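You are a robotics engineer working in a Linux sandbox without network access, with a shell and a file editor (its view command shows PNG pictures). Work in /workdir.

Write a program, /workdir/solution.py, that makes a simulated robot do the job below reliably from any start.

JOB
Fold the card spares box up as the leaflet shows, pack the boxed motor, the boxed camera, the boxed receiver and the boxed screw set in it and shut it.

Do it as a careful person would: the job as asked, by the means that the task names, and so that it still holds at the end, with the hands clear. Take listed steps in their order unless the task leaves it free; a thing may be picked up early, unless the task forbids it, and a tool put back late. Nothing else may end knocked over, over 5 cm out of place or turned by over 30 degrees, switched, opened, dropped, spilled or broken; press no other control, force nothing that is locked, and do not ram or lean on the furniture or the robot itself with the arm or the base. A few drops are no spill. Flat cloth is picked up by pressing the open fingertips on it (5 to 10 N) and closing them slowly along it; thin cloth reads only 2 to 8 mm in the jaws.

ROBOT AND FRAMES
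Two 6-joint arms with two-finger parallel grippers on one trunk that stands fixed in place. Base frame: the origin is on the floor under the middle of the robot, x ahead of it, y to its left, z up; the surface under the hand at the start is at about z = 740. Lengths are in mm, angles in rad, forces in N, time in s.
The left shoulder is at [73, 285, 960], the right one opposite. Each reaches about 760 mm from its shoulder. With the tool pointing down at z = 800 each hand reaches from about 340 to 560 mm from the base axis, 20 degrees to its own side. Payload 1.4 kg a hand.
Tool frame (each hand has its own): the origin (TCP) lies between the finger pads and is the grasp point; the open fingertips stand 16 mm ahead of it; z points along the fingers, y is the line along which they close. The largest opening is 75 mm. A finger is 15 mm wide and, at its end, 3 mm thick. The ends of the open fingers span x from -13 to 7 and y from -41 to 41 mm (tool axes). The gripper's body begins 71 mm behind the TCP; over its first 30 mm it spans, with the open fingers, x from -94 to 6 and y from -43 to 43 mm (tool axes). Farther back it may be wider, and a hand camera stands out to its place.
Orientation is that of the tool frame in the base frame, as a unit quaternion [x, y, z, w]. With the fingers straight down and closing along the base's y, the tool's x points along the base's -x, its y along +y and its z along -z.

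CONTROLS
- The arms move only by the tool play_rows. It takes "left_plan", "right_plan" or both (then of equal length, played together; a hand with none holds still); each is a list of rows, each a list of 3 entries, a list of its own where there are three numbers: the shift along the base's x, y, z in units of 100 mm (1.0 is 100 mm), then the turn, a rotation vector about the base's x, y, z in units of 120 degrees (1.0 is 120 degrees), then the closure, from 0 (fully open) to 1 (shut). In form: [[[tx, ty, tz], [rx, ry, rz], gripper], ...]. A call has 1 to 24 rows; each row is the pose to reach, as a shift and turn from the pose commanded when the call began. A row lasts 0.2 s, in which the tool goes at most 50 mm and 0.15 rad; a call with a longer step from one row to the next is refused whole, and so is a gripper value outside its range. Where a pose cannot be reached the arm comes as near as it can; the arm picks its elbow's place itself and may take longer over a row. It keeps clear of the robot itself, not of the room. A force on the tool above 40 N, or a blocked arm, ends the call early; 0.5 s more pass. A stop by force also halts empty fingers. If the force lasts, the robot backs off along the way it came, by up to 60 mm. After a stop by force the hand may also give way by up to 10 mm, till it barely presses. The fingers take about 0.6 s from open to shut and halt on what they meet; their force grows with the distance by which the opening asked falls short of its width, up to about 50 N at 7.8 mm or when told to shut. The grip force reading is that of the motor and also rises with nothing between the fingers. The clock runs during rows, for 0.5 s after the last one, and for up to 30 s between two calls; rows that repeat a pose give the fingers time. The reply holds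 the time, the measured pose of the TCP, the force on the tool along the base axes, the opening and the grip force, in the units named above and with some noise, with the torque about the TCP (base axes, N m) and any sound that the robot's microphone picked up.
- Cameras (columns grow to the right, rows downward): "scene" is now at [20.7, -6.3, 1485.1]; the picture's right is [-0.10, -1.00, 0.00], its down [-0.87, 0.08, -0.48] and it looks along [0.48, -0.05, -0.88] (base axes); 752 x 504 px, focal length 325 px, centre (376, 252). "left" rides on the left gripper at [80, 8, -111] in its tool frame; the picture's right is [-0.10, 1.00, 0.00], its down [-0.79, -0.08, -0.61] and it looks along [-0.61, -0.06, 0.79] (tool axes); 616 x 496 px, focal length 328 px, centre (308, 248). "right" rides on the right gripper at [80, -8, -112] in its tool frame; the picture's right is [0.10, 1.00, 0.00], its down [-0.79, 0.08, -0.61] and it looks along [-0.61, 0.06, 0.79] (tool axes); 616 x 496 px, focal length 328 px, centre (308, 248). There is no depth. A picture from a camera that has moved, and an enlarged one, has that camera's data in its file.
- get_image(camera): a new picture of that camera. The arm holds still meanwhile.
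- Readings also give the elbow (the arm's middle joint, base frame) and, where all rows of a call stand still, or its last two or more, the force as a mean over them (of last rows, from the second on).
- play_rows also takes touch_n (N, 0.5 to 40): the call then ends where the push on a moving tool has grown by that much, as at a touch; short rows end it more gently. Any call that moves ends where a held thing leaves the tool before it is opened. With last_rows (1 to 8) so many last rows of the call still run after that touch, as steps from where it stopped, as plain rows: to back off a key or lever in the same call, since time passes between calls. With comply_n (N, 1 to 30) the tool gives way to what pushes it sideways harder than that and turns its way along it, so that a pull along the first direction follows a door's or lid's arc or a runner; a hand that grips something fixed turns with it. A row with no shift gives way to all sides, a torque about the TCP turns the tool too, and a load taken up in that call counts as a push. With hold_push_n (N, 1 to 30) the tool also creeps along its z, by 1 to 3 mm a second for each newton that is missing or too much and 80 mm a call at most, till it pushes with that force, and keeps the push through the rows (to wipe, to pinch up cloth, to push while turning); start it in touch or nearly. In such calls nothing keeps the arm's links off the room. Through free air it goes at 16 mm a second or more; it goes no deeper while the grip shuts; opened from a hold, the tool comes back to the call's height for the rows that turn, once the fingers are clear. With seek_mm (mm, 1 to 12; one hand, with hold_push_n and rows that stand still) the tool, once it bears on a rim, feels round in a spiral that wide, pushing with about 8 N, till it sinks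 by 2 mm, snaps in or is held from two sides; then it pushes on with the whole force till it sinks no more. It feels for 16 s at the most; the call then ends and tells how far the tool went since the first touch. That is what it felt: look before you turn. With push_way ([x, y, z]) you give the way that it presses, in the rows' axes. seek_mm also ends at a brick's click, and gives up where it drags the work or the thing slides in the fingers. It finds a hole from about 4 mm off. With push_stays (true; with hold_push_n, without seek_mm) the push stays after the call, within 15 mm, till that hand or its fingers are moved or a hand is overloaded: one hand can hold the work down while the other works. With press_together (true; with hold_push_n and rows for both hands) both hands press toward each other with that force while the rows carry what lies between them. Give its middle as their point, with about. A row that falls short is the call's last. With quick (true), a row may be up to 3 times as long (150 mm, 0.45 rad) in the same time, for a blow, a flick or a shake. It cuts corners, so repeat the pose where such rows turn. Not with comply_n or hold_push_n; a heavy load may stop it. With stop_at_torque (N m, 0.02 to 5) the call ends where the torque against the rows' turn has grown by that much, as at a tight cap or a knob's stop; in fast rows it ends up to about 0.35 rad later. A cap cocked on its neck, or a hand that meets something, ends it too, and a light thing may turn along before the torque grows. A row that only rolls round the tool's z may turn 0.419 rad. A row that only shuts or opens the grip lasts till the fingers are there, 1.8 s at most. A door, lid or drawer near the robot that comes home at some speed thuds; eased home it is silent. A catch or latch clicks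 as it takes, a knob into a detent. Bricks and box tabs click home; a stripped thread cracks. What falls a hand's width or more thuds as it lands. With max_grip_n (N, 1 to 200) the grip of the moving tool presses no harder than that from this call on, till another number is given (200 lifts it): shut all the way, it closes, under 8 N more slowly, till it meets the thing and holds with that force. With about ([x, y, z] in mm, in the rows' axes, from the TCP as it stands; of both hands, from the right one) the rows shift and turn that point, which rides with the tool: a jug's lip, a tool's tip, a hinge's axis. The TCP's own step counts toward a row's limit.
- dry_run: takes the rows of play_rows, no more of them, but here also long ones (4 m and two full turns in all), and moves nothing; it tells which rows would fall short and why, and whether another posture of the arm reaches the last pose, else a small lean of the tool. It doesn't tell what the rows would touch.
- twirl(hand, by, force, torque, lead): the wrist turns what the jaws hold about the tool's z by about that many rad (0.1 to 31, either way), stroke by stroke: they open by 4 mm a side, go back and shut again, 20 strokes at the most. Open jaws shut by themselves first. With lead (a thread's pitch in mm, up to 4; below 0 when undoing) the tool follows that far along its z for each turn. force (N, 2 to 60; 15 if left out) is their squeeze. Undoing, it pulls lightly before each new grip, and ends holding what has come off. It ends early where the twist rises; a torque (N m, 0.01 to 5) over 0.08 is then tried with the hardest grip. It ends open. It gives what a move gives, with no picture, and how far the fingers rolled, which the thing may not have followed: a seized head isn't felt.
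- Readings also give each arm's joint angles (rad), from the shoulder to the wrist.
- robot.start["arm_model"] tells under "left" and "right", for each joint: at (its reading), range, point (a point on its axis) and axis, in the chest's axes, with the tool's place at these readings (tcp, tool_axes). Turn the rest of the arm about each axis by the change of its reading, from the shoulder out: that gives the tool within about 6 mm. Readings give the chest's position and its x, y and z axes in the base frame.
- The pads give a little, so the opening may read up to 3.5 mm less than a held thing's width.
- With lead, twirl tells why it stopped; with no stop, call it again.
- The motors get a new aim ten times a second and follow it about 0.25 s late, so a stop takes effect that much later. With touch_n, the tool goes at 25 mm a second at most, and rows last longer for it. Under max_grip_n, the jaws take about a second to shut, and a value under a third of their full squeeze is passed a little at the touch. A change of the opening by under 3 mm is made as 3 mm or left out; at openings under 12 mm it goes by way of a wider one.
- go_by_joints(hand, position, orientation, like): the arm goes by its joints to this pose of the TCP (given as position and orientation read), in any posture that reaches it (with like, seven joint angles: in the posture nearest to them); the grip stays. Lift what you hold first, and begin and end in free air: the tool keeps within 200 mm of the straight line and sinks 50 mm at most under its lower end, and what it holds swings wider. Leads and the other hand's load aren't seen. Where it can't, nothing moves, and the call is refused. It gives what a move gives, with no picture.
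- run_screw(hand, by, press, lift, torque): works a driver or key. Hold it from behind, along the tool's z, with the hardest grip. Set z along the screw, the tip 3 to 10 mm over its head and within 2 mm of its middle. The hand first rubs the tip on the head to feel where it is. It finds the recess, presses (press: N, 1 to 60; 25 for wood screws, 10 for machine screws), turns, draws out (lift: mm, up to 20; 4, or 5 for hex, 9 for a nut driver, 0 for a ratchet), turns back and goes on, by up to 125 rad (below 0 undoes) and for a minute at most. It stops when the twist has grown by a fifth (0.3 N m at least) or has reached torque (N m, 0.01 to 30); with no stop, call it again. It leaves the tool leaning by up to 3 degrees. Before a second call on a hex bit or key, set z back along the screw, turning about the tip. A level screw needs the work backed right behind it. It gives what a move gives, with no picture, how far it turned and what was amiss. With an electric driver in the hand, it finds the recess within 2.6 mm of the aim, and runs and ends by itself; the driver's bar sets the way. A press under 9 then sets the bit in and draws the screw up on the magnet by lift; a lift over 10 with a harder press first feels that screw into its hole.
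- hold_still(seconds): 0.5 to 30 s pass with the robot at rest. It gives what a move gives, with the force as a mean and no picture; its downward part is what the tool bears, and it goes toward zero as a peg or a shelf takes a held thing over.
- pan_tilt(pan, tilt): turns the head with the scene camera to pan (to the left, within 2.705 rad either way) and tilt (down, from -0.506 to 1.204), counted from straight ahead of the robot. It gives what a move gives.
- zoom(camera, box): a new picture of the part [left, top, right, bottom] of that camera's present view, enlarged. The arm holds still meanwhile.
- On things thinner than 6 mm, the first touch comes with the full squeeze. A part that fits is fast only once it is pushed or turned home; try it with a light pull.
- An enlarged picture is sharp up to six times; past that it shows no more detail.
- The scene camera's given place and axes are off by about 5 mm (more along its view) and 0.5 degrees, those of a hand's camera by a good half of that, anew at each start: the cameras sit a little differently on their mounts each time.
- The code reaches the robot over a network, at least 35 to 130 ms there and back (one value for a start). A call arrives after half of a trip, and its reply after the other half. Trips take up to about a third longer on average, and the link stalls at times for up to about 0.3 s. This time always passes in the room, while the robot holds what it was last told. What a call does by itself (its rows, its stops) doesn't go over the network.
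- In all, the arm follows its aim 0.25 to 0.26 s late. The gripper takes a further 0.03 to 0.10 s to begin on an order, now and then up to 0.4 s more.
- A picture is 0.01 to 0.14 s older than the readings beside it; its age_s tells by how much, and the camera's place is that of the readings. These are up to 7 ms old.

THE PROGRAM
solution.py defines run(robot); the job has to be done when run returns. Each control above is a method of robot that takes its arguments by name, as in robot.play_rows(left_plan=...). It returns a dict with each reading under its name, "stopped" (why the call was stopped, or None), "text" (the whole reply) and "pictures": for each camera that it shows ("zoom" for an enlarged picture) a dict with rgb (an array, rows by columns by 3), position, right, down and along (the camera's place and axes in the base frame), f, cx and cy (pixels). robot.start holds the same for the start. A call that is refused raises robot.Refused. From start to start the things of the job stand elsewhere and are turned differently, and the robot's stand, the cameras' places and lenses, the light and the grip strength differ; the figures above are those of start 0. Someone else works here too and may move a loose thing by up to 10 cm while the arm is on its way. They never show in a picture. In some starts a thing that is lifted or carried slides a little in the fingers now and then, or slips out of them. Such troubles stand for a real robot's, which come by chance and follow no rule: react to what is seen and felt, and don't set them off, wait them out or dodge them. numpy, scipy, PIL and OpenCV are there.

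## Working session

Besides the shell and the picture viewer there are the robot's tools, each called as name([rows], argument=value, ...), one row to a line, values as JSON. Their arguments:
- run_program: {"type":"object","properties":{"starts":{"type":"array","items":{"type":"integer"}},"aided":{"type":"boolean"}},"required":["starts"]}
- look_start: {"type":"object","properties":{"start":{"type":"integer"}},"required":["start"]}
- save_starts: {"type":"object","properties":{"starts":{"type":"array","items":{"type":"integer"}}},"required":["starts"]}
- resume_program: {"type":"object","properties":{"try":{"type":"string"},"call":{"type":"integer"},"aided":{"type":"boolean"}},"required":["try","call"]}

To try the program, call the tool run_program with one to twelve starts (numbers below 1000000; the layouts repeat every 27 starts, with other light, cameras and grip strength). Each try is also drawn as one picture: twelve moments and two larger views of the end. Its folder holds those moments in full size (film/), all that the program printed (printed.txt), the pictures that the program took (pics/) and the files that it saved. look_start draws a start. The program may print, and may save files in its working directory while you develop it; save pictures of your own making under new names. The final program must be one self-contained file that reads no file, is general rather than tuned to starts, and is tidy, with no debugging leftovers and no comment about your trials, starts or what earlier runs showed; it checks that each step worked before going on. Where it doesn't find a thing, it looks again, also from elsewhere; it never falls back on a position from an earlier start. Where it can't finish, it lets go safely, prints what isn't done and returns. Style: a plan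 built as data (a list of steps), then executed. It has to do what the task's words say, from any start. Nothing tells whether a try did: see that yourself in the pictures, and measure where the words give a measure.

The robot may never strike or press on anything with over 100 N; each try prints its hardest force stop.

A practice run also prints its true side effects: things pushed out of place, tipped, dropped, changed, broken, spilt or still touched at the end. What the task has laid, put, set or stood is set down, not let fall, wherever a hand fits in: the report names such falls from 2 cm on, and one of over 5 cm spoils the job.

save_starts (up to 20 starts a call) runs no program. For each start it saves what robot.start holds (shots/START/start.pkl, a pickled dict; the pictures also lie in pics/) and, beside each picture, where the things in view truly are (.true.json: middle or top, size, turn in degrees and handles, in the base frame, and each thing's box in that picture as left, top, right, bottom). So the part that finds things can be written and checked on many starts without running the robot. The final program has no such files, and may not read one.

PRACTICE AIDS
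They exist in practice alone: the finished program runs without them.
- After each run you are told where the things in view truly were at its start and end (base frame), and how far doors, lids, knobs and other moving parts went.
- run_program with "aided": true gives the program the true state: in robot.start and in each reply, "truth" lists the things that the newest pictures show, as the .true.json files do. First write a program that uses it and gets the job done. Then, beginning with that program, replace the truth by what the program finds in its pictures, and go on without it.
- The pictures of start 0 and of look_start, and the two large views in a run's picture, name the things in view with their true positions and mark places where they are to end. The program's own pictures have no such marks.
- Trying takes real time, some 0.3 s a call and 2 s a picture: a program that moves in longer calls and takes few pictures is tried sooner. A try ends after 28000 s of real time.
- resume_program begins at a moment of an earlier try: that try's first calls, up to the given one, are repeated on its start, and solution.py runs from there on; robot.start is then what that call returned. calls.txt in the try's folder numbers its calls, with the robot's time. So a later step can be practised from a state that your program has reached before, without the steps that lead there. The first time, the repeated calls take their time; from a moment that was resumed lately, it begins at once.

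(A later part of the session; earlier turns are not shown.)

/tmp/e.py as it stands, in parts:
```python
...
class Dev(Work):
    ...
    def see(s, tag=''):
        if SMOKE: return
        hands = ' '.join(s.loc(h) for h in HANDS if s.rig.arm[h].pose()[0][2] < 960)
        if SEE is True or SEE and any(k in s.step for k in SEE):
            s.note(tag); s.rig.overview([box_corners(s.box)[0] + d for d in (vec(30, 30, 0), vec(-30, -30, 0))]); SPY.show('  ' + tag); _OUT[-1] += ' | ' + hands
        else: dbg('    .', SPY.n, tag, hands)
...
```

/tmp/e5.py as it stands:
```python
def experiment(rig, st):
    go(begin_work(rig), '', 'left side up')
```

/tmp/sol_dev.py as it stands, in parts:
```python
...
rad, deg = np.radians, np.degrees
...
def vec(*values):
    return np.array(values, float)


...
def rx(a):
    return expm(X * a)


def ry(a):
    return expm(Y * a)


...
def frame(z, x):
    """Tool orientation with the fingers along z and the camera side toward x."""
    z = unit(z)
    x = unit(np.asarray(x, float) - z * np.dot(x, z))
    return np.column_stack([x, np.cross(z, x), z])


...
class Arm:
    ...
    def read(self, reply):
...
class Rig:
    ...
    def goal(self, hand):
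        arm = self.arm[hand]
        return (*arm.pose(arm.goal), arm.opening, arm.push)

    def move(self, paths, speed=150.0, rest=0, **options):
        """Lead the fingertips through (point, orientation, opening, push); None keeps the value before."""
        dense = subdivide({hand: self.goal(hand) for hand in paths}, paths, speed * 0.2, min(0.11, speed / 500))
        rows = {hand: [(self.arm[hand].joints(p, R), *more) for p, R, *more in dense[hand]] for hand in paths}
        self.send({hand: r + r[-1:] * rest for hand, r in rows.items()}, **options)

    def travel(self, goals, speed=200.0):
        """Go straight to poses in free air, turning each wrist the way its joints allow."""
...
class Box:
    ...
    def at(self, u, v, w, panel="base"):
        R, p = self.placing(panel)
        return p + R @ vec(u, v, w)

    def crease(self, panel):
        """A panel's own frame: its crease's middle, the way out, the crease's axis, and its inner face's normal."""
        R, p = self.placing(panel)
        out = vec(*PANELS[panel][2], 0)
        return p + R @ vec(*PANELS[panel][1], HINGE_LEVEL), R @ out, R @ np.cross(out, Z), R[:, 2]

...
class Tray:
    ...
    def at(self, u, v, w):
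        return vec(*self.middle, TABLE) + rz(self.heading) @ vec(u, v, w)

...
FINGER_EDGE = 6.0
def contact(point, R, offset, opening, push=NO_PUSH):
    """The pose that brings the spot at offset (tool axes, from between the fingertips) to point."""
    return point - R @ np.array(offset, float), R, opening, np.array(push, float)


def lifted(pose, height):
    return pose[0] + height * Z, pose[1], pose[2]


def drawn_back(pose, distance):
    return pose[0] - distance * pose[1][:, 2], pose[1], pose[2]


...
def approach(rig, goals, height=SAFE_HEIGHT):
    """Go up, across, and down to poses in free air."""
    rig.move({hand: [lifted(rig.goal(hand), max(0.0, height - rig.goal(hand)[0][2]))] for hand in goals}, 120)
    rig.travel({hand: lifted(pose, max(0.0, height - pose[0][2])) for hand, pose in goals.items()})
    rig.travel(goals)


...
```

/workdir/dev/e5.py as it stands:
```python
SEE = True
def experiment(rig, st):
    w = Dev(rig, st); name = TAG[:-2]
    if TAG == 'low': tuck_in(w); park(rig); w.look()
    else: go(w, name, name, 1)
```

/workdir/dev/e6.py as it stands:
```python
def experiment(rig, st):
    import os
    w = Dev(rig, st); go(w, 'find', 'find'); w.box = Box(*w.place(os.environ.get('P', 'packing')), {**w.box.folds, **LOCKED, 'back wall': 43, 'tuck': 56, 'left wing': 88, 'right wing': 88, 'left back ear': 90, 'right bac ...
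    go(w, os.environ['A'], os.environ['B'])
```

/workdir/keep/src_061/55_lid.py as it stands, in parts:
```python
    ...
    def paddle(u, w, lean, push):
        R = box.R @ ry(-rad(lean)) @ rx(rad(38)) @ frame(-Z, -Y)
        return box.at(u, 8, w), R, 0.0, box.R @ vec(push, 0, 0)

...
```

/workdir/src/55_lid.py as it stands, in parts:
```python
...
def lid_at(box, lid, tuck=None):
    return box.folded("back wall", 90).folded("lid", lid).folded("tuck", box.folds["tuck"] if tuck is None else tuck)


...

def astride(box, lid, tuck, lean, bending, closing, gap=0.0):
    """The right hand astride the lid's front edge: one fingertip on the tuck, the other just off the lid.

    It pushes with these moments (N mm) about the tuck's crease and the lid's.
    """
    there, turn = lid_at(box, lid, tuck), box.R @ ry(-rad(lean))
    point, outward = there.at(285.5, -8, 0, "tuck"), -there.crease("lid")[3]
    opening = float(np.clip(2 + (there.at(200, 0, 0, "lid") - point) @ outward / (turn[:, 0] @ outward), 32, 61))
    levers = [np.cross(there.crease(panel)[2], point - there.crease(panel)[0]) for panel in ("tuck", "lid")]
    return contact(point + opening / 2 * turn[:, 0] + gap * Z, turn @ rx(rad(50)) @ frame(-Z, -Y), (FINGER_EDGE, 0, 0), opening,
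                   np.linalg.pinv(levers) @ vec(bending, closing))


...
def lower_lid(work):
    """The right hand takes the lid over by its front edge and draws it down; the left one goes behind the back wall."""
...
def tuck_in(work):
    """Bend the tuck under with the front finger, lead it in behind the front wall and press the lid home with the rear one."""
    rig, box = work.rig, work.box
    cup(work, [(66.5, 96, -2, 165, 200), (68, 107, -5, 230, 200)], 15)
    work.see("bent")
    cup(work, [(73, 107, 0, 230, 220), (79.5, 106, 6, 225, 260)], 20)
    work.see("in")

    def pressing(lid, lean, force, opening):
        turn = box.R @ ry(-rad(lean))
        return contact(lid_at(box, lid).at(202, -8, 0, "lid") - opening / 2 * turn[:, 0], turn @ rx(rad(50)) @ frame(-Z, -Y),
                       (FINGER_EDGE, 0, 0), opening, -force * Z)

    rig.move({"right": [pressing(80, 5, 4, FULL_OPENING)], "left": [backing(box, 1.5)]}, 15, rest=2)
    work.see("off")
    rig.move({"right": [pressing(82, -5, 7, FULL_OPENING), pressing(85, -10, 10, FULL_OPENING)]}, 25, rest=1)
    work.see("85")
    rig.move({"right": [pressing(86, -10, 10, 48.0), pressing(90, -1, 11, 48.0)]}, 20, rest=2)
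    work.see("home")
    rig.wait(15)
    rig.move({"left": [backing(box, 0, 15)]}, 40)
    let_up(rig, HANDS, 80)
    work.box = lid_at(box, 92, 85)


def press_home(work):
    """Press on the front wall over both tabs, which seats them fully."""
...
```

View /workdir/pics/m.png

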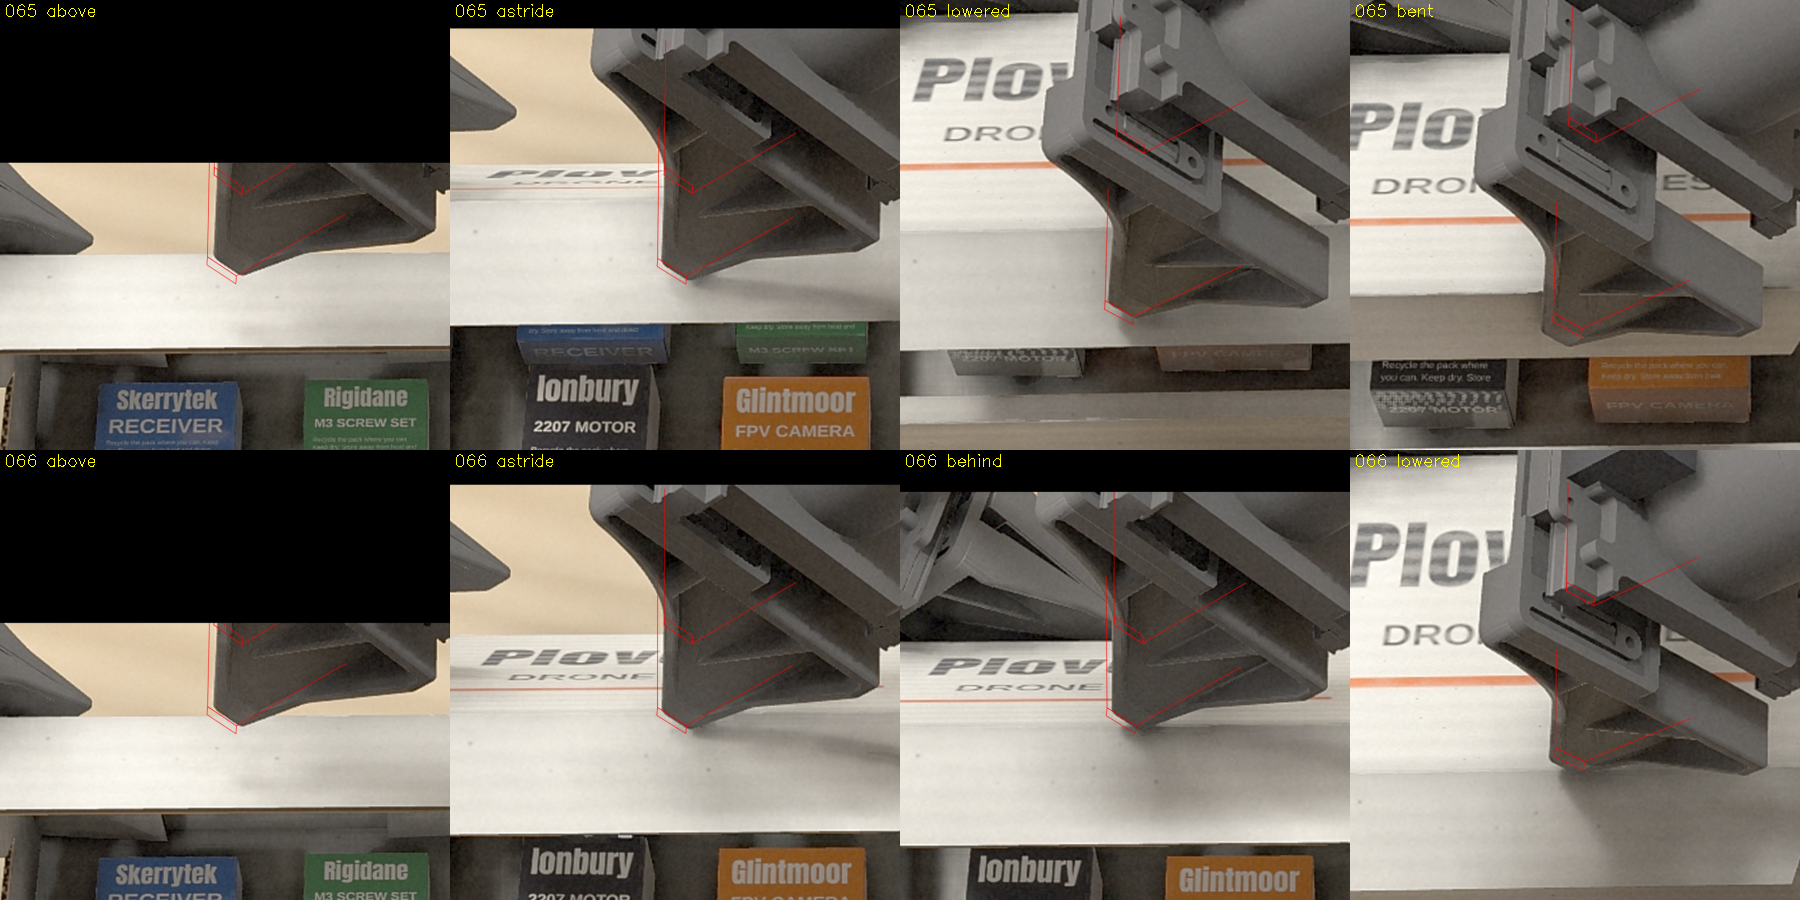

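```bash
cd /workdir; mkdir -p keep/src_066 && cp src/*.py keep/src_066/; sed -n '/^def on_lid/,/^def lean_lid/p' keep/src_061/55_lid.py; sed -n '/^def tuck_in/,$p' keep/src_061/55_lid.py; for s in 1 12 34 3; do ALL=1 dev/oo ../keep/062/062_start$s 'M leant' 170 2>&1 | head -20; done
```

```text
def on_lid(box, lid, down, forward=0.0, gap=-3.0):
    """The left hand's open fingertips on the lid, one at its crease: the hand's slope sets the lid's."""
    there = lid_at(box, lid)
    R = there.placing("lid")[0] @ ry(np.pi) @ rx(-rad(30)) @ frame(-Z, Y)
    return contact(there.at(170.5, 4, -gap, "lid"), R, (FINGER_EDGE, 0, 0), FULL_OPENING, box.R @ vec(-forward, 0, -down))


def lower_lid(work):
    """The right hand draws the lid down by its tuck, then the left one holds it there."""
    rig, box = work.rig, work.box
    start, loose = box.folds["back wall"] + box.folds["lid"] - 90, box.folds["tuck"]

    def thumb(lid, tuck, closing=0.0, gap=0.0):
        """On the tuck's outer face, pushing so as to bend it to this angle and to shut the lid with that moment."""
        there = lid_at(box, lid, tuck)
        levers = [np.cross(there.crease(panel)[2], there.at(287, 0, 0, "tuck") - there.crease(panel)[0]) for panel in ("tuck", "lid")]
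        R = box.R @ ry(-rad(np.interp(lid, (30, 68), (20, 12)))) @ rx(rad(38)) @ frame(-Z, -Y)
        return contact(there.at(287, -24, -gap, "tuck"), R, leading_spot(R, there.crease("tuck")[3], 0), 0.0,
                       np.linalg.pinv(levers) @ vec(3.8 * (tuck - loose), closing))

    above = thumb(start, loose, 0, 20)
    rig.travel({"right": (above[0] + box.R @ vec(-10, -15, 10), *above[1:3])})
    rig.move({"right": [above, thumb(start, loose), thumb(start + 4, loose + 9, 200)]}, 30, rest=1)
    work.see("thumb")
    rig.move({"left": [lifted(drawn_back(rig.goal("left"), 25), 15)]}, 60)
    rig.move({"right": [thumb(lid, loose + 10, 210) for lid in np.linspace(start + 4, 67, 4)]}, 40)
    work.see("alone")
    rig.travel({"left": lifted(on_lid(box, 85, 0), 85)})
    rig.move({"left": [on_lid(box, 68, 0, 0, 14)]}, 80)
    rig.move({"left": [on_lid(box, 68, force) for force in (0, 0, 1, 2.5, 4, 5, 6)],
              "right": [thumb(67, loose + 10, closing) for closing in (200, 190, 170, 150, 120, 90, 60)]}, 30, rest=1)
    work.see("backed")
    rig.move({"right": [thumb(68, loose, 0, 14)]}, 30)
    work.box = lid_at(box, 69)
    work.see("held")


def tuck_in(work):
    """Sweep the tuck in with the flat of a finger, and shut the lid past it."""
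    rig, box = work.rig, work.box

    def paddle(u, w, lean, push):
        R = box.R @ ry(-rad(lean)) @ rx(rad(38)) @ frame(-Z, -Y)
        return box.at(u, 8, w), R, 0.0, box.R @ vec(push, 0, 0)

    def reached():
        return box.R.T @ (rig.arm["right"].pose()[0] - box.at(0, 0, 0))

    height = 64.0
    rig.move({"right": [paddle(-106, 84, -4, 0), paddle(-104, height, -6, 0)]}, 50, rest=1)
    work.see("before")
    for _ in range(3):
        for u, lean, push in [(-92, -6, 0.5), (-84, -3, 2.5), (-79, 1, 3.5), (-73, 6, 4.5), (-62, 16, 6.5)]:
            height += np.clip(0.7 * (63 - reached()[2]), -2, 5)
            rig.move({"left": [on_lid(box, 68, 6 + 0.4 * push, 0.9 * push)], "right": [paddle(u, height, lean, push)]}, 20, rest=1)
            work.see("sweep")
        if reached()[0] > -71:
            break
        rig.move({"left": [on_lid(box, 67, 6)], "right": [paddle(-96, height, -6, 0)]}, 30, rest=1)
    else:
        raise Failed("the tuck did not go in behind the front wall")
    rig.move({"left": [on_lid(box, 76, 13, 6), on_lid(box, 83, 16, 5)],
              "right": [paddle(-65, height / 2 + 29, 18, 6), paddle(-70, 58, 20, 5)]}, 15, rest=2)
    work.see("in")
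    free = paddle(-82, 64, 20, 0)
    rig.move({"left": [on_lid(box, 83, 16, 1), on_lid(box, 83, 16)], "right": [free, drawn_back(free, 30)]}, 30)
    work.see("off")
    rig.move({"left": [on_lid(box, 89, 16)]}, 15, rest=2)
    work.see("home")
    rig.wait(15)
    let_up(rig, HANDS, 80)
    work.box = lid_at(box, 90, 90)


def press_home(work):
    """Press on the front wall over both tabs, which seats them fully."""
    rig, box = work.rig, work.box
    press_down(rig, {hand: (box.at(-73, 62 * s, 49), box.R @ rx(-s * rad(29)) @ frame(-Z, s * Y), 6.0) for hand, s in SIDE.items()}, 20)
    rig.wait(3)
    work.see("pressed")
    let_up(rig, HANDS, 60)


def shut_lid(work):
    lean_lid(work)
    work.look(held=True)
    work.mark("leant")
    lower_lid(work)
    work.mark("low")
    tuck_in(work)


# ---------------------------------------------------------------- packing



def pack(work, name):
    rig, box = work.rig, work.box
    (_, width, height), place = PARTS[name]
    foot, yaw = work.find_part(name)

    def jaws(point, heading, opening):
        return point + 9 * Z, rz(heading) @ rx(rad(28)) @ frame(-Z, -Y), opening

    there, low = jaws(foot, yaw, width + 24.0), jaws(box.at(*place, CARD - 2), box.heading, 0.0)
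    approach(rig, {"right": lifted(there, 40)}, TABLE + 90)
    rig.move({"right": [there]}, 40)
    rig.move({"right": [(*there[:2], 0.0)]}, rest=7, max_grip_n=18)
    check_grip(rig, "right", name, width - 6, width + 3)
    beside = jaws(box.at(min(place[0], 10), -135, 58), box.heading, 0.0)
    rig.move({"right": [lifted((*there[:2], 0.0), 56), beside, lifted(low, 59)]}, 100, rest=1)
    rig.move({"right": [low]}, 35, rest=1)
    rig.move({"right": [(*low[:2], width + 12.0)]}, rest=3, max_grip_n=200)
    rig.move({"right": [lifted((*low[:2], width + 12.0), 70)]}, 80)
def tuck_in(work):
    """Sweep the tuck in with the flat of a finger, and shut the lid past it."""
    rig, box = work.rig, work.box

    def paddle(u, w, lean, push):
        R = box.R @ ry(-rad(lean)) @ rx(rad(38)) @ frame(-Z, -Y)
        return box.at(u, 8, w), R, 0.0, box.R @ vec(push, 0, 0)

    def reached():
        return box.R.T @ (rig.arm["right"].pose()[0] - box.at(0, 0, 0))

    height = 64.0
    rig.move({"right": [paddle(-106, 84, -4, 0), paddle(-104, height, -6, 0)]}, 50, rest=1)
    work.see("before")
    for _ in range(3):
        for u, lean, push in [(-92, -6, 0.5), (-84, -3, 2.5), (-79, 1, 3.5), (-73, 6, 4.5), (-62, 16, 6.5)]:
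            height += np.clip(0.7 * (63 - reached()[2]), -2, 5)
            rig.move({"left": [on_lid(box, 68, 6 + 0.4 * push, 0.9 * push)], "right": [paddle(u, height, lean, push)]}, 20, rest=1)
            work.see("sweep")
        if reached()[0] > -71:
            break
        rig.move({"left": [on_lid(box, 67, 6)], "right": [paddle(-96, height, -6, 0)]}, 30, rest=1)
    else:
        raise Failed("the tuck did not go in behind the front wall")
    rig.move({"left": [on_lid(box, 76, 13, 6), on_lid(box, 83, 16, 5)],
              "right": [paddle(-65, height / 2 + 29, 18, 6), paddle(-70, 58, 20, 5)]}, 15, rest=2)
    work.see("in")
    free = paddle(-82, 64, 20, 0)
    rig.move({"left": [on_lid(box, 83, 16, 1), on_lid(box, 83, 16)], "right": [free, drawn_back(free, 30)]}, 30)
    work.see("off")
    rig.move({"left": [on_lid(box, 89, 16)]}, 15, rest=2)
    work.see("home")
    rig.wait(15)
    let_up(rig, HANDS, 80)
    work.box = lid_at(box, 90, 90)


def press_home(work):
    """Press on the front wall over both tabs, which seats them fully."""
    rig, box = work.rig, work.box
    press_down(rig, {hand: (box.at(-73, 62 * s, 49), box.R @ rx(-s * rad(29)) @ frame(-Z, s * Y), 6.0) for hand, s in SIDE.items()}, 20)
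    rig.wait(3)
    work.see("pressed")
    let_up(rig, HANDS, 60)


def shut_lid(work):
    lean_lid(work)
    work.look(held=True)
    work.mark("leant")
    lower_lid(work)
    work.mark("low")
    tuck_in(work)


# ---------------------------------------------------------------- packing



def pack(work, name):
    rig, box = work.rig, work.box
    (_, width, height), place = PARTS[name]
    foot, yaw = work.find_part(name)

    def jaws(point, heading, opening):
        return point + 9 * Z, rz(heading) @ rx(rad(28)) @ frame(-Z, -Y), opening

    there, low = jaws(foot, yaw, width + 24.0), jaws(box.at(*place, CARD - 2), box.heading, 0.0)
    approach(rig, {"right": lifted(there, 40)}, TABLE + 90)
    rig.move({"right": [there]}, 40)
    rig.move({"right": [(*there[:2], 0.0)]}, rest=7, max_grip_n=18)
    check_grip(rig, "right", name, width - 6, width + 3)
    beside = jaws(box.at(min(place[0], 10), -135, 58), box.heading, 0.0)
    rig.move({"right": [lifted((*there[:2], 0.0), 56), beside, lifted(low, 59)]}, 100, rest=1)
    rig.move({"right": [low]}, 35, rest=1)
    rig.move({"right": [(*low[:2], width + 12.0)]}, rest=3, max_grip_n=200)
    rig.move({"right": [lifted((*low[:2], width + 12.0), 70)]}, 80)
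```

```bash
cd /workdir && for s in 1 5 12 34 3; do echo == $s; sed -n '/MARK leant/,$p' keep/062/062_start$s/out.txt | head -18 | cut -c1-170; done
```

```text
== 1
MARK leant call 434
    . 436 thumb L [ 23  48 144] l2,39 o0.0 F[3 1 0] R [-28 -22 170] l-19,-39 o0.0 F[0 0 3]
    . 438 alone L [ 24  60 185] l2,40 o0.0 F[ 1  0 -2] R [-83 -21  89] l-12,-38 o0.0 F[-2  0  3]
    . 442 backed L [33 -6 68] l19,32 o75.0 F[1 0 6] R [-89 -24  84] l-9,-37 o0.0 F[-4 -1 -2]
    . 443 held L [33 -6 65] l19,32 o74.8 F[-2  0  6] R [-96 -21 100] l-10,-39 o0.0 F[ 1  0 -1]
MARK low call 443
    . 444 before L [33 -5 65] l19,32 o74.6 F[0 1 8] R [-104   12   64] l6,-39 o0.0 F[-3 -2  1]
    . 445 sweep L [32 -6 65] l19,32 o74.8 F[0 1 9] R [-100    8   62] l8,-38 o0.0 F[-4 -2  0]
    . 446 sweep L [31 -6 65] l19,32 o74.8 F[ 4  0 10] R [-95   8  62] l6,-38 o0.0 F[-3  3 -1]
    . 447 sweep L [31 -6 65] l19,32 o74.8 F[ 3  0 10] R [-92   8  55] l2,-38 o0.0 F[-1  4 -2]
    . 448 sweep L [31 -6 65] l19,32 o74.8 F[ 5 -1 11] R [-91   7  57] l-2,-37 o0.0 F[-3  4 -4]
    . 449 sweep L [31 -7 65] l19,32 o74.8 F[ 7  0 10] R [-89   6  55] l-8,-37 o0.0 F[-6  4 -3]
    . 451 sweep L [37 -4 64] l18,31 o74.8 F[ 5 -1  6] R [-92  10  72] l5,-39 o0.0 F[-4 -3  0]
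    . 452 sweep L [36 -5 64] l18,31 o75.0 F[4 1 8] R [-92   8  70] l5,-39 o0.0 F[-1  2 -2]
    . 453 sweep L [36 -5 64] l18,31 o75.0 F[ 5 -1  9] R [-90   8  64] l1,-38 o0.0 F[-1  3 -2]
    . 454 sweep L [36 -5 63] l18,31 o75.0 F[ 2  1 10] R [-86   8  57] l-3,-38 o0.0 F[-2  5 -4]
    . 455 sweep L [36 -5 64] l18,31 o75.0 F[ 6  1 10] R [-83   6  55] l-10,-38 o0.0 F[-3  5 -6]
    . 457 sweep L [38 -4 64] l18,31 o74.8 F[ 6 -1  6] R [-91  11  70] l5,-39 o0.0 F[-3 -3  1]
== 5
MARK leant call 430
    . 432 thumb L [ 26  50 150] l2,40 o0.0 F[ 4  1 -1] R [-25 -21 167] l-19,-39 o0.0 F[3 2 2]
    . 434 alone L [ 25  60 190] l2,41 o0.0 F[-1  0 -2] R [-82 -23  88] l-11,-38 o0.0 F[0 0 0]
    . 438 backed L [36  2 52] l20,30 o74.7 F[-2  0  2] R [-65 -23  94] l-15,-38 o0.0 F[-1  1 -2]
    . 439 held L [36  2 52] l20,30 o74.7 F[-1  1  2] R [-87 -20 102] l-11,-38 o0.0 F[2 2 0]
MARK low call 439
    . 440 before L [36  2 52] l20,30 o74.7 F[-1  0  2] R [-103    9   66] l6,-39 o0.0 F[-3 -3  0]
    . 441 sweep L [34  2 52] l21,30 o74.7 F[ 0 -1  2] R [-90   8  64] l5,-39 o0.0 F[-3 -2  0]
    . 442 sweep L [21  6 52] l23,29 o74.7 F[0 0 3] R [-65   9  66] l-2,-39 o0.0 F[2 2 0]
    . 443 sweep L [15  7 52] l25,29 o74.7 F[0 1 3] R [-55   8  59] l-7,-39 o0.0 F[4 3 0]
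    . 444 sweep L [ 8  9 53] l26,29 o74.7 F[-1  0  2] R [-42   7  67] l-14,-39 o0.0 F[ 3  3 -1]
  # 445 the left forearm leant on something, up to 5 N
    . 445 sweep L [ 5  9 52] l27,29 o74.7 F[2 0 2] R [-30   1  69] l-24,-40 o0.0 F[ 1  3 -2]
  # 446 the left forearm leant on something, up to 6 N
    . 446 in L [-11  17  35] l15,27 o74.7 F[5 0 8] R [-41   0  63] l-27,-40 o0.0 F[ 3  2 -2]
    . 447 off L [-9 20 35] l14,26 o74.4 F[-4  0  5] R [-92 -10  80] l-19,-40 o0.0 F[ 2  3 -1]
    . 448 home L [-10  19  31] l9,26 o74.4 F[ 1  0 11] R [-93 -11  79] l-19,-39 o0.0 F[ 2  5 -2]
452 LOOK 360,157,7 m0.66 err -16,-3,0.2 F=90 top=80 in=99 B=47 lid=26(1!) tk=56(90!) L=90 lfe=90 lbe=93(2!) lw=88 R=90 rfe=90 rbe=-4 rw=88
== 12
MARK leant call 406
    . 408 thumb L [ 27  48 151] l2,39 o0.0 F[3 1 0] R [-21 -19 169] l-19,-40 o0.0 F[ 1 -1  4]
    . 410 alone L [ 26  60 193] l2,41 o0.0 F[ 1 -2  0] R [-78 -22  91] l-10,-38 o0.0 F[-1 -2  2]
    . 414 backed L [34 -3 75] l24,34 o74.8 F[ 3  1 13] R [-83 -28  85] l-9,-37 o0.0 F[-5 -1 -3]
    . 415 held L [31 -3 71] l25,33 o74.4 F[-2  0  9] R [-89 -20 102] l-9,-39 o0.0 F[ 2  1 -1]
MARK low call 415
    . 416 before L [31 -3 70] l25,33 o74.4 F[-1  0 11] R [-100   12   71] l5,-39 o0.0 F[-3 -2  1]
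    . 417 sweep L [30 -2 70] l25,33 o74.4 F[ 0  0 12] R [-88   8  68] l5,-39 o0.0 F[-3 -2  0]
    . 418 sweep L [26 -3 71] l26,33 o74.8 F[ 0  1 11] R [-63  12  72] l-2,-40 o0.0 F[1 1 0]
    . 419 sweep L [26 -3 71] l26,33 o74.8 F[ 5  1 13] R [-54  10  66] l-7,-39 o0.0 F[3 2 0]
    . 420 sweep L [26 -4 71] l26,33 o74.8 F[ 3  1 13] R [-42   9  65] l-13,-40 o0.0 F[ 2  2 -1]
    . 421 sweep L [26 -4 70] l26,33 o74.8 F[ 4  1 13] R [-20   6  69] l-26,-41 o0.0 F[ 2  2 -1]
    . 422 in L [21 -2 57] l10,30 o74.8 F[ 3 -1 18] R [-38   6  69] l-28,-41 o0.0 F[ 2  3 -1]
    . 423 off L [28  0 59] l9,30 o74.4 F[-4  0 14] R [-90 -12  83] l-19,-39 o0.0 F[ 1  3 -3]
    . 424 home L [25 -2 55] l4,31 o74.4 F[ 0  2 19] R [-90 -13  83] l-19,-39 o0.0 F[ 0  4 -1]
428 LOOK 355,125,7 m0.59 err -15,-3,-0.3 F=90 top=78 in=101 B=78 lid=55(-2!) tk=35(91!) L=90 lfe=90 lbe=89(95!) lw=88(82!) R=90 rfe=90 rbe=81 rw=88
MARK shut the lid 1 call 428
435 HELD 365,130,5 m0.75 err -0,-0,0.1 p-0/0 F=90 top=78 in=102 B=51 lid=54 tk=33 L=90 lfe=90 lbe=76 lw=88 R=89 rfe=90 rbe=88(81!) rw=88
== 34
MARK leant call 406
    . 408 thumb L [ 28  49 148] l3,39 o0.0 F[3 1 0] R [-21 -20 173] l-20,-39 o0.0 F[2 1 2]
    . 410 alone L [ 31  60 190] l2,41 o0.0 F[1 0 0] R [-81 -21  90] l-11,-38 o0.0 F[1 0 2]
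    . 414 backed L [40  3 52] l20,30 o74.9 F[ 0 -1  2] R [-66 -21  94] l-15,-39 o0.0 F[ 0  0 -1]
    . 415 held L [40  3 52] l20,29 o74.9 F[0 0 2] R [-87 -19 100] l-11,-38 o0.0 F[ 1  2 -1]
MARK low call 415
    . 416 before L [40  3 51] l20,29 o74.9 F[0 1 2] R [-102    9   66] l5,-38 o0.0 F[-3 -2  0]
    . 417 sweep L [37  5 49] l20,29 o74.9 F[1 0 1] R [-87  10  67] l5,-39 o0.0 F[-4 -3  1]
    . 418 sweep L [27  7 49] l22,29 o74.9 F[0 1 2] R [-65  12  68] l-2,-39 o0.0 F[2 2 0]
    . 419 sweep L [21  6 49] l23,29 o74.9 F[-1  1  2] R [-54  11  64] l-7,-39 o0.0 F[ 3  3 -1]
    . 420 sweep L [17  7 49] l24,29 o74.9 F[0 0 2] R [-43   9  61] l-13,-39 o0.0 F[ 3  2 -1]
  # 421 the left forearm leant on something, up to 4 N
    . 421 sweep L [ 9  9 49] l26,29 o74.9 F[2 0 2] R [-27   6  70] l-25,-41 o0.0 F[ 2  2 -2]
  # 422 the left forearm leant on something, up to 5 N
    . 422 in L [-4 20 34] l13,25 o74.9 F[3 1 7] R [-40   6  67] l-28,-41 o0.0 F[ 2  3 -1]
    . 423 off L [-1 22 34] l12,25 o74.5 F[-2  0  4] R [-92 -12  79] l-19,-39 o0.0 F[ 1  3 -1]
    . 424 home L [ 0 21 29] l6,25 o74.9 F[1 0 8] R [-93 -13  78] l-19,-39 o0.0 F[ 2  3 -2]
428 LOOK 374,124,2 m0.76 err -1,-2,0.3 F=90 top=78 in=101 B=31 lid=25(49!) tk=57(90!) L=90 lfe=90 lbe=94 lw=88 R=90 rfe=90 rbe=90 rw=88
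== 3
MARK leant call 406
    . 408 thumb L [ 25  51 145] l1,39 o0.0 F[ 2  1 -1] R [-25 -20 168] l-19,-39 o0.0 F[ 1 -1  3]
    . 410 alone L [ 23  62 190] l2,41 o0.0 F[ 0  0 -2] R [-81 -21  89] l-11,-38 o0.0 F[0 0 3]
    . 414 backed L [32 -3 67] l21,32 o74.8 F[ 1  0 10] R [-71 -22  92] l-14,-38 o0.0 F[-2 -1 -2]
    . 415 held L [32 -3 67] l21,32 o74.8 F[ 0  0 10] R [-89 -21  95] l-11,-38 o0.0 F[ 3  2 -1]
MARK low call 415
    . 416 before L [32 -3 67] l21,32 o74.5 F[ 1  0 11] R [-104   11   66] l6,-39 o0.0 F[-3 -3  1]
    . 417 sweep L [30 -2 67] l22,32 o74.8 F[ 1  0 10] R [-94  10  65] l6,-39 o0.0 F[-5 -3 -1]
    . 418 sweep L [30 -3 67] l22,32 o74.8 F[ 5 -1 13] R [-89   9  63] l5,-39 o0.0 F[-1  2  0]
    . 419 sweep L [30 -4 67] l22,32 o74.8 F[ 5  1 13] R [-80   9  56] l-0,-38 o0.0 F[ 1  3 -1]
    . 420 sweep L [29 -4 67] l22,32 o74.8 F[ 3 -2 12] R [-75   9  54] l-5,-38 o0.0 F[ 0  5 -2]
    . 421 sweep L [29 -4 67] l22,32 o74.8 F[ 7  0 14] R [-67   7  55] l-14,-38 o0.0 F[-1  6 -5]
    . 422 in L [26 -2 52] l7,30 o75.1 F[ 4 -1 15] R [-65   3  45] l-20,-39 o0.0 F[0 2 0]
    . 423 off L [29 -1 54] l6,30 o74.8 F[-2 -1 11] R [-89 -13  77] l-19,-39 o0.0 F[ 2  2 -2]
    . 424 home L [27 -2 48] l1,30 o74.8 F[ 0 -1 14] R [-90 -13  77] l-19,-39 o0.0 F[ 1  3 -1]
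428 LOOK 369,145,8 m0.84 err -0,0,-1.3 F=90 top=77 in=102 B=87 lid=94 tk=85 L=90 lfe=90 lbe=89 lw=88 R=90 rfe=90 rbe=101 rw=86
MARK press the front wall home 0 call 428
    . 433 pressed L [-81  65  44] l2,29 o6.4 F[-1  1 25] R [-76 -64  47] l0,-29 o6.4 F[ 0 -2 24]
```

```bash
cd /workdir && export OMP_NUM_THREADS=1 OPENBLAS_NUM_THREADS=1 && python3 - <<'E'
s=open('src/55_lid.py').read(); old=open('keep/src_061/55_lid.py').read()
a=s.index("def astride("); b=s.index("def press_home(")
on_lid=old[old.index("def on_lid("):old.index("def lower_lid(")]
tuck=old[old.index("def tuck_in("):old.index("def press_home(")]
tuck=tuck.replace("[paddle(-106, 84, -4, 0), paddle(-104, height, -6, 0)]","[paddle(-100, 104, 0, 0), paddle(-106, 84, -4, 0), paddle(-104, height, -6, 0)]").replace("lid_at(box, 90, 90)","lid_at(box, 92, 85)")
new='''def lower_lid(work):
    """The right hand draws the lid down with a fingertip on either side of its edge; then the left one holds it there."""
    rig, box = work.rig, work.box
    start = box.folds["back wall"] + box.folds["lid"] - 90

    def astride(lid, force=0.0, gap=0.0):
        there = lid_at(box, lid)
        turn = box.R @ ry(-rad(np.interp(lid, (28, 66), (-2, 9))))
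        point = there.at(np.interp(lid, (28, 55), (276, 270)), -24, 0, "tuck") + 11 * turn[:, 0] + gap * Z
        return contact(point, turn @ rx(rad(44)) @ frame(-Z, -Y), (FINGER_EDGE, 0, 0), 22.0, force * there.crease("tuck")[3])

    approach(rig, {"right": astride(start, 0, 22)[:3]}, astride(start, 0, 26)[0][2])
    work.see("above")
    rig.move({"right": [astride(start), astride(start + 5, 1.5)]}, 30, rest=1)
    work.see("astride")
    rig.move({"left": [lifted(drawn_back(rig.goal("left"), 25), 15)]}, 60)
    rig.move({"right": [astride(lid, 1.5) for lid in np.linspace(start + 5, 64, 5)]}, 40)
    work.see("alone")
    rig.travel({"left": lifted(on_lid(box, 85, 0), 85)})
    rig.move({"left": [on_lid(box, 68, 0, 0, 18)]}, 80)
    rig.move({"left": [on_lid(box, 68, force) for force in (0, 0, 1, 2.5, 4, 5, 6)]}, 30, rest=1)
    work.see("backed")
    rig.move({"right": [astride(64, 0, 16)]}, 40)
    work.box = lid_at(box, 69)
    work.see("held")


'''
s=s[:a]+on_lid+new+tuck+s[b:]
open('src/55_lid.py','w').write(s)
E
V=1 A=shut B=shut LAY="0 1 2 3 4 5 6 7 8 9 10 11 12 13 14 15 16 17 18 19 20 21 22 23 24 25 26" dev/go dev/e6.py && LAY=5 dev/go dev/e5.py 062_start5 'shut the lid 0'
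```

```text
plate right aim approach:3<take_box:3<bring_box:7 14:-9 5:-1 19:-1 13:-1 3:-0 22:-0 (20) cam
hands lower_lid:18<shut_lid:4 23:10 10:10 2:10 7:10 8:10 14:10 (27) finger/body
hands aim lower_lid:18<shut_lid:4 2:3 10:5 7:6 23:9 8:10 14:12 (23) finger/body
hands aim tuck_in:17<shut_lid:6 0:2 11:2 2:2 10:3 7:3 14:4 (27) finger/finger
hands aim tuck_in:24<shut_lid:6 8:1 20:1 13:2 19:2 3:2 5:2 (27) body/finger
plate right aim approach:4<take_box:3<bring_box:7 14:0 5:4 19:4 13:4 3:4 22:4 (15) body
plate right aim take_box:4<bring_box:7<lean_lid:2 14:1 5:5 19:5 13:5 3:6 22:6 (6) wrist
plate right aim take_box:5<bring_box:7<lean_lid:2 14:1 5:5 19:5 13:5 3:6 22:6 (6) wrist
tub left approach:4<lean_lid:13<shut_lid:1 21:18 22:19 (2) body
smoke done 41 calls 396 rows
plate right aim shut_lid 5:6 (1) cam
hands shut_lid 5:10 (1) finger/body
hands aim shut_lid 5:4 (1) finger/finger
smoke done 453 calls 382 rowsresume 062_start5 415
```

```bash
cd /workdir && export OMP_NUM_THREADS=1 OPENBLAS_NUM_THREADS=1 && sed -i 's/(276, 270)), -24, 0, "tuck")/(276, 270)), -34, 0, "tuck")/' src/55_lid.py && LAY=5 dev/go dev/e5.py 062_start5 'shut the lid 0'
```

```text
plate right aim shut_lid 5:6 (1) cam
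hands shut_lid 5:14 (1) finger/body
hands aim shut_lid 5:4 (1) finger/finger
smoke done 453 calls 383 rowsresume 062_start5 415
```

resume_program(try="062_start5", call=415, aided=true)

```text
start 5: the program ran to its end; ended at 1177 s after 55 calls; force stops 0; side effects: none; picture: runs/067_start5/film.png
truly, at the start (base frame, mm): card spares box middle [397.0, 174.0, 741.0], turned -80.0 degrees; boxed motor middle [279.0, -50.0, 759.0], turned -92.0 degrees; card spares box inside top [398.0, 174.0, 743.0], turned -80.0 degrees; boxed camera middle [281.0, -139.0, 758.0], turned -85.0 degrees; boxed receiver middle [371.0, -49.0, 754.0], turned -92.0 degrees; boxed screw set middle [373.0, -139.0, 755.0], turned -85.0 degrees; order tray middle [326.0, -94.0, 745.0], turned -89.0 degrees; card spares box front wall middle [299.0, 157.0, 741.0], turned to -0.0 degrees (shut 90.0, open 0.0); card spares box wall top middle [273.0, 153.0, 741.0], turned to -0.0 degrees (shut 90.0, open 0.0); card spares box right front ear middle [316.0, 40.0, 741.0], turned to -0.0 degrees (shut 90.0, open 0.0); card spares box inner wall middle [248.0, 149.0, 741.0], turned to 0.0 degrees (shut 90.0, open 0.0); card spares box right side middle [416.0, 56.0, 741.0], turned to 0.0 degrees (shut 90.0, open 0.0); card spares box left front ear middle [276.0, 274.0, 741.0], turned to -0.0 degrees (shut 90.0, open 0.0); card spares box left side middle [377.0, 291.0, 741.0], turned to 0.0 degrees (shut 90.0, open 0.0); card spares box back wall middle [494.0, 190.0, 741.0], turned to -0.0 degrees (shut 90.0, open 0.0); card spares box right back ear middle [514.0, 73.0, 741.0], turned to 0.0 degrees (shut 90.0, open 0.0)
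truly, at the end (base frame, mm): card spares box middle [372.0, 164.0, 741.0], turned -77.0 degrees; boxed motor middle [344.0, 197.0, 758.0], turned -79.0 degrees; card spares box inside top [374.0, 164.0, 743.0], turned -77.0 degrees; boxed camera middle [358.0, 124.0, 757.0], turned -78.0 degrees; boxed receiver middle [397.0, 211.0, 753.0], turned -78.0 degrees; boxed screw set middle [413.0, 135.0, 754.0], turned -78.0 degrees; card spares box left side middle [351.0, 258.0, 764.0], turned to 90.0 degrees (shut 90.0, open 0.0); card spares box left lid wing middle [357.0, 256.0, 766.0], turned to 88.0 degrees (shut 90.0, open 0.0); card spares box left back ear middle [428.0, 249.0, 764.0], turned to 89.4 degrees (shut 90.0, open 0.0); card spares box wall top middle [300.0, 148.0, 787.0], turned to 79.7 degrees (shut 90.0, open 0.0); card spares box lid middle [379.0, 166.0, 783.0], turned to 95.3 degrees (shut 90.0, open 0.0); card spares box inner wall middle [304.0, 149.0, 766.0], turned to 99.2 degrees (shut 90.0, open 0.0); card spares box front wall middle [297.0, 147.0, 764.0], turned to 89.5 degrees (shut 90.0, open 0.0); card spares box lid flap middle [308.0, 150.0, 762.0], turned to 84.3 degrees (shut 90.0, open 0.0); card spares box back wall middle [448.0, 181.0, 764.0], turned to 87.3 degrees (shut 90.0, open 0.0); landing pad middle [557.0, -263.0, 764.0], its own corners [[566.0, -269.0, 741.0], [483.0, -175.0, 750.0], [546.0, -212.0, 830.0], [661.0, -377.0, 741.0]], 19% lying open
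truly, parts that move: card spares box front wall turns from 90 (shut) to 0 (open) degrees: -0 at the start, -0 to 89.9 on the way, 89.5 at the end; card spares box wall top turns from 90 (shut) to 0 (open) degrees: -0 at the start, -0 to 81.2 on the way, 79.7 at the end; card spares box right front ear turns from 90 (shut) to 0 (open) degrees: -0 at the start, -0 to 89.6 on the way, 89.6 at the end; card spares box inner wall turns from 90 (shut) to 0 (open) degrees: 0 at the start, 0 to 100.3 on the way, 99.2 at the end; card spares box right side turns from 90 (shut) to 0 (open) degrees: 0 at the start, 0 to 89.7 on the way, 89.7 at the end; card spares box left front ear turns from 90 (shut) to 0 (open) degrees: -0 at the start, -0 to -0 on the way, -0 at the end; card spares box left side turns from 90 (shut) to 0 (open) degrees: 0 at the start, 0 to 90 on the way, 90 at the end; card spares box back wall turns from 90 (shut) to 0 (open) degrees: -0 at the start, -0 to 90.7 on the way, 87.3 at the end
```

```bash
cd /workdir && ALL=1 dev/oo 067 leant 220; python3 dev/m.py 067 5 380 490-540
```

```text
M leant
435 above | 372,165,741 -78 0 B=91 F=90 in=99 lbe=93 llw=88 L=90 lid=26 lf=56 rlw=88 top=80 | L [ 27 50 151] l2,40 o0.0 F[2 1 0] R [ 9 -30 209] l1,-44 o23.6 F[-2 -2 1]
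437 astride | 372,165,741 -78 0 lid=33 lf=64 rfe=90 R=90 | L [ 25 49 151] l2,40 o0.0 F[ 3 2 -2] R [ -6 -30 170] l2,-44 o23.6 F[5 1 4]
440 alone | 372,165,741 -78 0 lid=64 rbe=93 | L [ 26 62 188] l2,41 o0.0 F[ 1 0 -1] R [-55 -32 106] l-6,-43 o23.6 F[3 1 1]
445 backed | 372,165,741 -78 0 lid=68 lf=56 | L [29 -2 68] l22,32 o74.7 F[-1 1 9] R [-50 -32 107] l-8,-43 o23.6 F[3 3 0]
447 held | 372,165,741 -78 0 | L [29 -2 68] l22,32 o74.7 F[-1 1 9] R [-50 -30 125] l-8,-43 o23.6 F[ 0 0 -2]
M low
449 before | 372,165,741 -78 0 | L [29 -2 67] l22,32 o74.7 F[-2 1 10] R [-103 9 63] l6,-39 o0.0 F[-4 -2 0]
451 sweep | 372,165,741 -78 0 | L [28 -2 68] l23,32 o74.7 F[ 1 0 11] R [-97 8 65] l7,-38 o0.0 F[-5 -2 0]
453 sweep | 372,165,741 -78 0 lf=67 | L [27 -3 68] l23,32 o74.7 F[ 3 1 12] R [-91 7 61] l5,-38 o0.0 F[-1 3 -2]
455 sweep | 372,165,741 -78 0 lf=87 | L [27 -3 68] l23,32 o74.7 F[ 3 0 12] R [-80 8 54] l-1,-38 o0.0 F[ 1 4 -3]
457 sweep | 372,165,741 -78 0 lf=93 | L [27 -4 68] l23,32 o74.7 F[ 6 0 12] R [-75 5 54] l-5,-37 o0.0 F[ 1 6 -3]
459 sweep | 372,165,741 -78 0 lf=104 | L [27 -5 68] l23,33 o75.0 F[ 8 0 14] R [-66 2 55] l-14,-37 o0.0 F[-1 5 -5]
461 in | 372,164,741 -78 0 B=87 lid=86 | L [23 -3 54] l8,31 o75.0 F[ 5 1 16] R [-67 0 44] l-20,-38 o0.0 F[-1 1 1]
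463 off | 371,164,741 -77 0 lbe=89 lf=90 rbe=89 | L [27 -1 55] l7,31 o74.7 F[-1 -1 12] R [-91 -11 81] l-19,-39 o0.0 F[ 2 4 -1]
465 home | 371,164,741 -77 0 lid=95 lf=84 | L [24 -3 49] l2,31 o74.7 F[ 0 1 17] R [-92 -13 80] l-19,-39 o0.0 F[ 2 3 -2]
469 LOOK 371,167,12 m0.83 err 0,-0,-0.0 tk=84 lfe=90 lbe=89(99!) lw=88 rbe=93 rw=86
LEFT []
M end
/workdir/runs/067_start5 16 (1900, 1016)
```

View /workdir/pics/m.png

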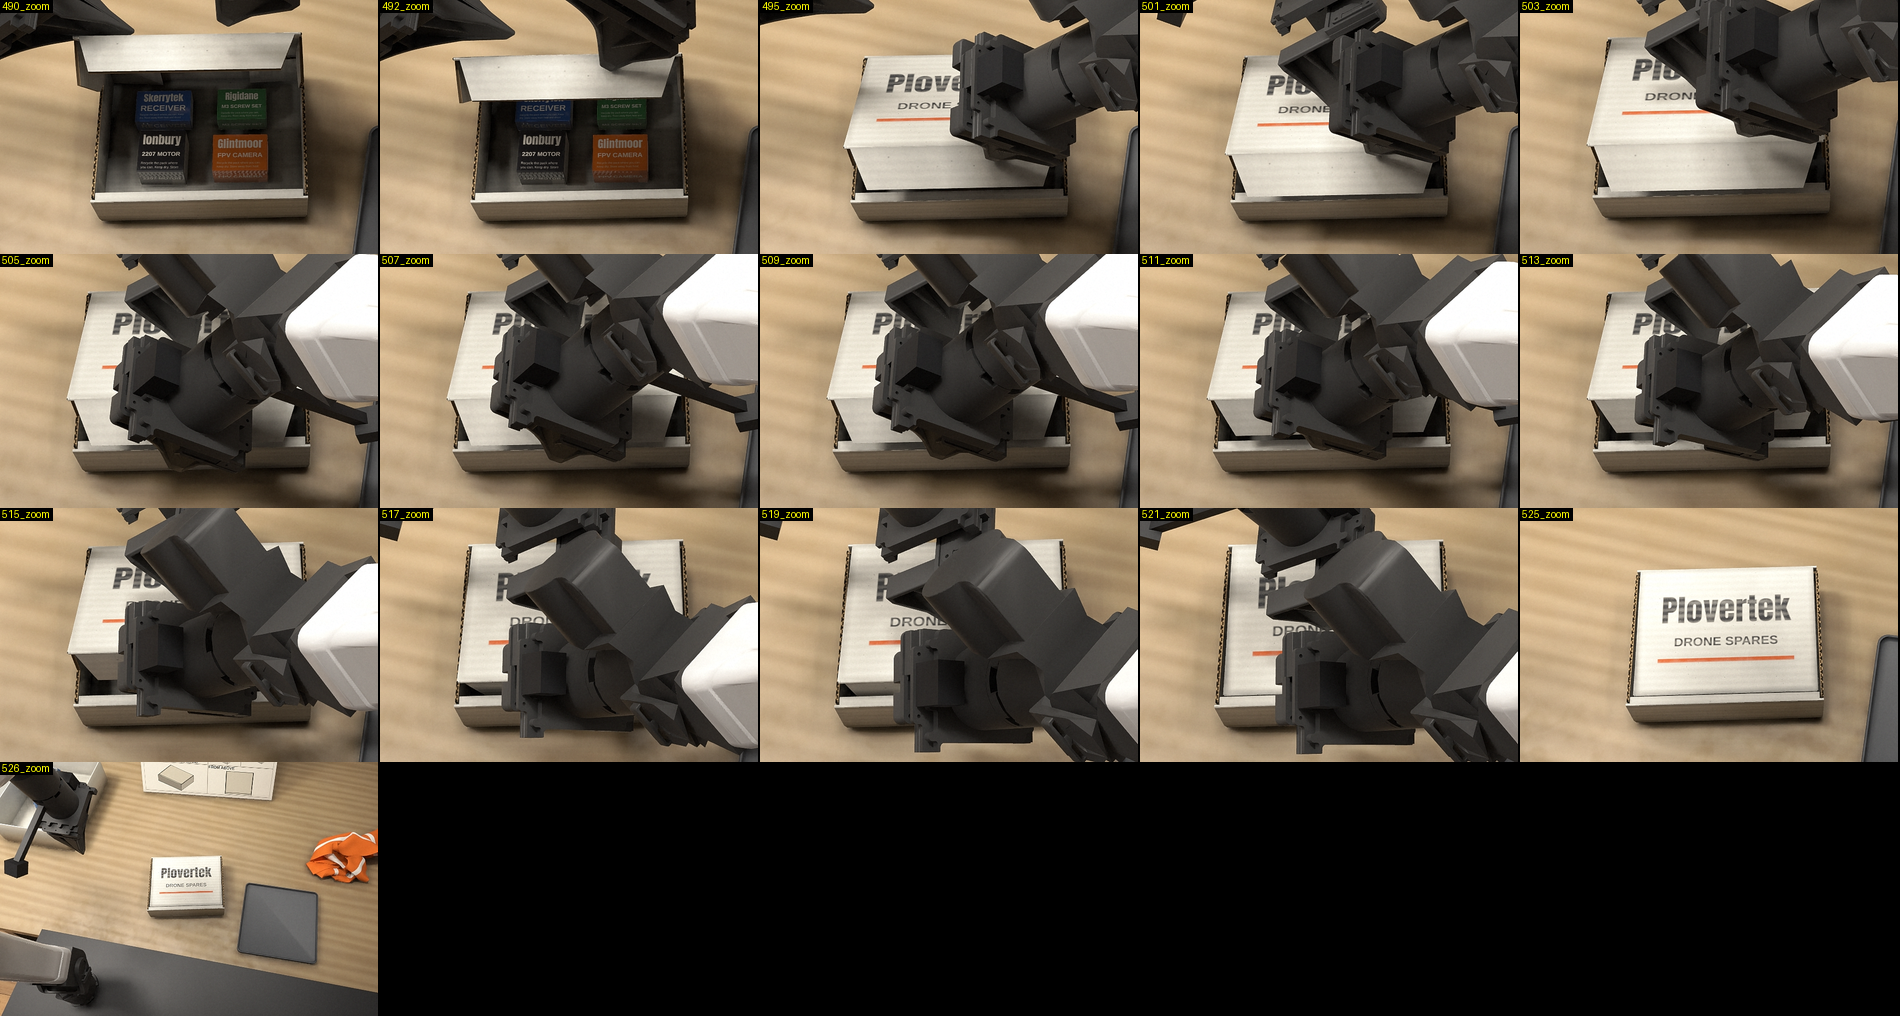

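```bash
cd /workdir && mkdir -p keep/067 && cp -r runs/067_start5 keep/067/
```

```text
(no output)
```

```bash
cd /workdir && export OMP_NUM_THREADS=1 OPENBLAS_NUM_THREADS=1 && python3 - <<'E'
s=open('src/55_lid.py').read()
s=s.replace("return box.at(u, 8, w), R, 0.0, box.R @ vec(push, 0, 0)","return box.at(u, 8, w), R, 0.0, box.R @ vec(push, 0, 0.35 * push)")
open('src/55_lid.py','w').write(s)
E
cat dev/v2.py; cat dev/off.py
```

```text
"""show results of v1: indices"""
exec(open('/workdir/dev/v.py').read())
import sys
R = pickle.load(open('/tmp/v1.pkl', 'rb')); ims = []
for i in map(int, sys.argv[1:]):
    r = R[i]; t = np.where(r['ok'], r['tr'], r['est']); ims.append(overlay(r['c'], Box.of(r['est']), *([Box.of(t)] if os.environ.get('T', '1') == '1' else [])))
    print(i, ' '.join('%s %.0f%s' % (a, e, '(%.0f)' % u if o and abs(e - u) > 2 else '') for a, e, u, o in zip(AB, r['est'], r['tr'], r['ok'])))
sheet(ims, min(3, len(ims)) if len(ims) != 4 else 2, 660 if len(ims) != 4 else 800)
"""offline helpers"""
import glob, numpy as np
np.set_printoptions(suppress=True, precision=1, linewidth=200)
src=''.join(open(f).read() for f in sorted(glob.glob('/workdir/src/*.py')))
def dbg(*a): pass
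exec(src)
def sl(h,tip,R):
    q=inverse(h,tip-R@TCP_TO_TIP,R); m=np.minimum(q-JOINT_LOW,JOINT_HIGH-q); return deg(m.min()), int(m.argmin())
import sys as _s, types as _t
_m=_t.ModuleType('solution'); _m.__dict__.update(globals()); _s.modules['solution']=_m; S=_m
_src=open('/workdir/dev/smoke.py').read(); exec(_src[_src.index('def spheres'):_src.index('def real')])
def ik(h,pose):
    p=pose[0]-pose[1]@TCP_TO_TIP; q=inverse(h,p,pose[1]); s=deg(slack(q))
    return q,(s if norm(chain(h,q)[0]-p)<1 else -10-norm(chain(h,q)[0]-p)/3)
def margins(poses):
    """poses: {hand: pose} -> (slack deg, hands mm, plate mm, table mm)"""
    B={};s=99;pl=99;tb=99
    for h,p in poses.items():
        q,m=ik(h,p); s=min(s,m); c=B[h]=spheres(h,q,p[2] if len(p)>2 else 0)
        pl=min(pl,(np.hypot(np.maximum(c[:,0]-147,0),np.maximum(c[:,2]-893,0))-c[:,3]).min()); tb=min(tb,(c[30:,2]-c[30:,3]).min()-740)
    d=199
    if len(B)==2:
        a,b=B['left'],B['right']; d=(np.linalg.norm(a[:,None,:3]-b[None,:,:3],axis=2)-a[:,None,3]-b[None,:,3]).min()
    return np.array([s,d,pl,tb])
def worst(L): return np.min([margins(p) for p in L],0)
def merit(m): return min(m[0],(m[1]-15)*.7,m[2]*.8,m[3])
```

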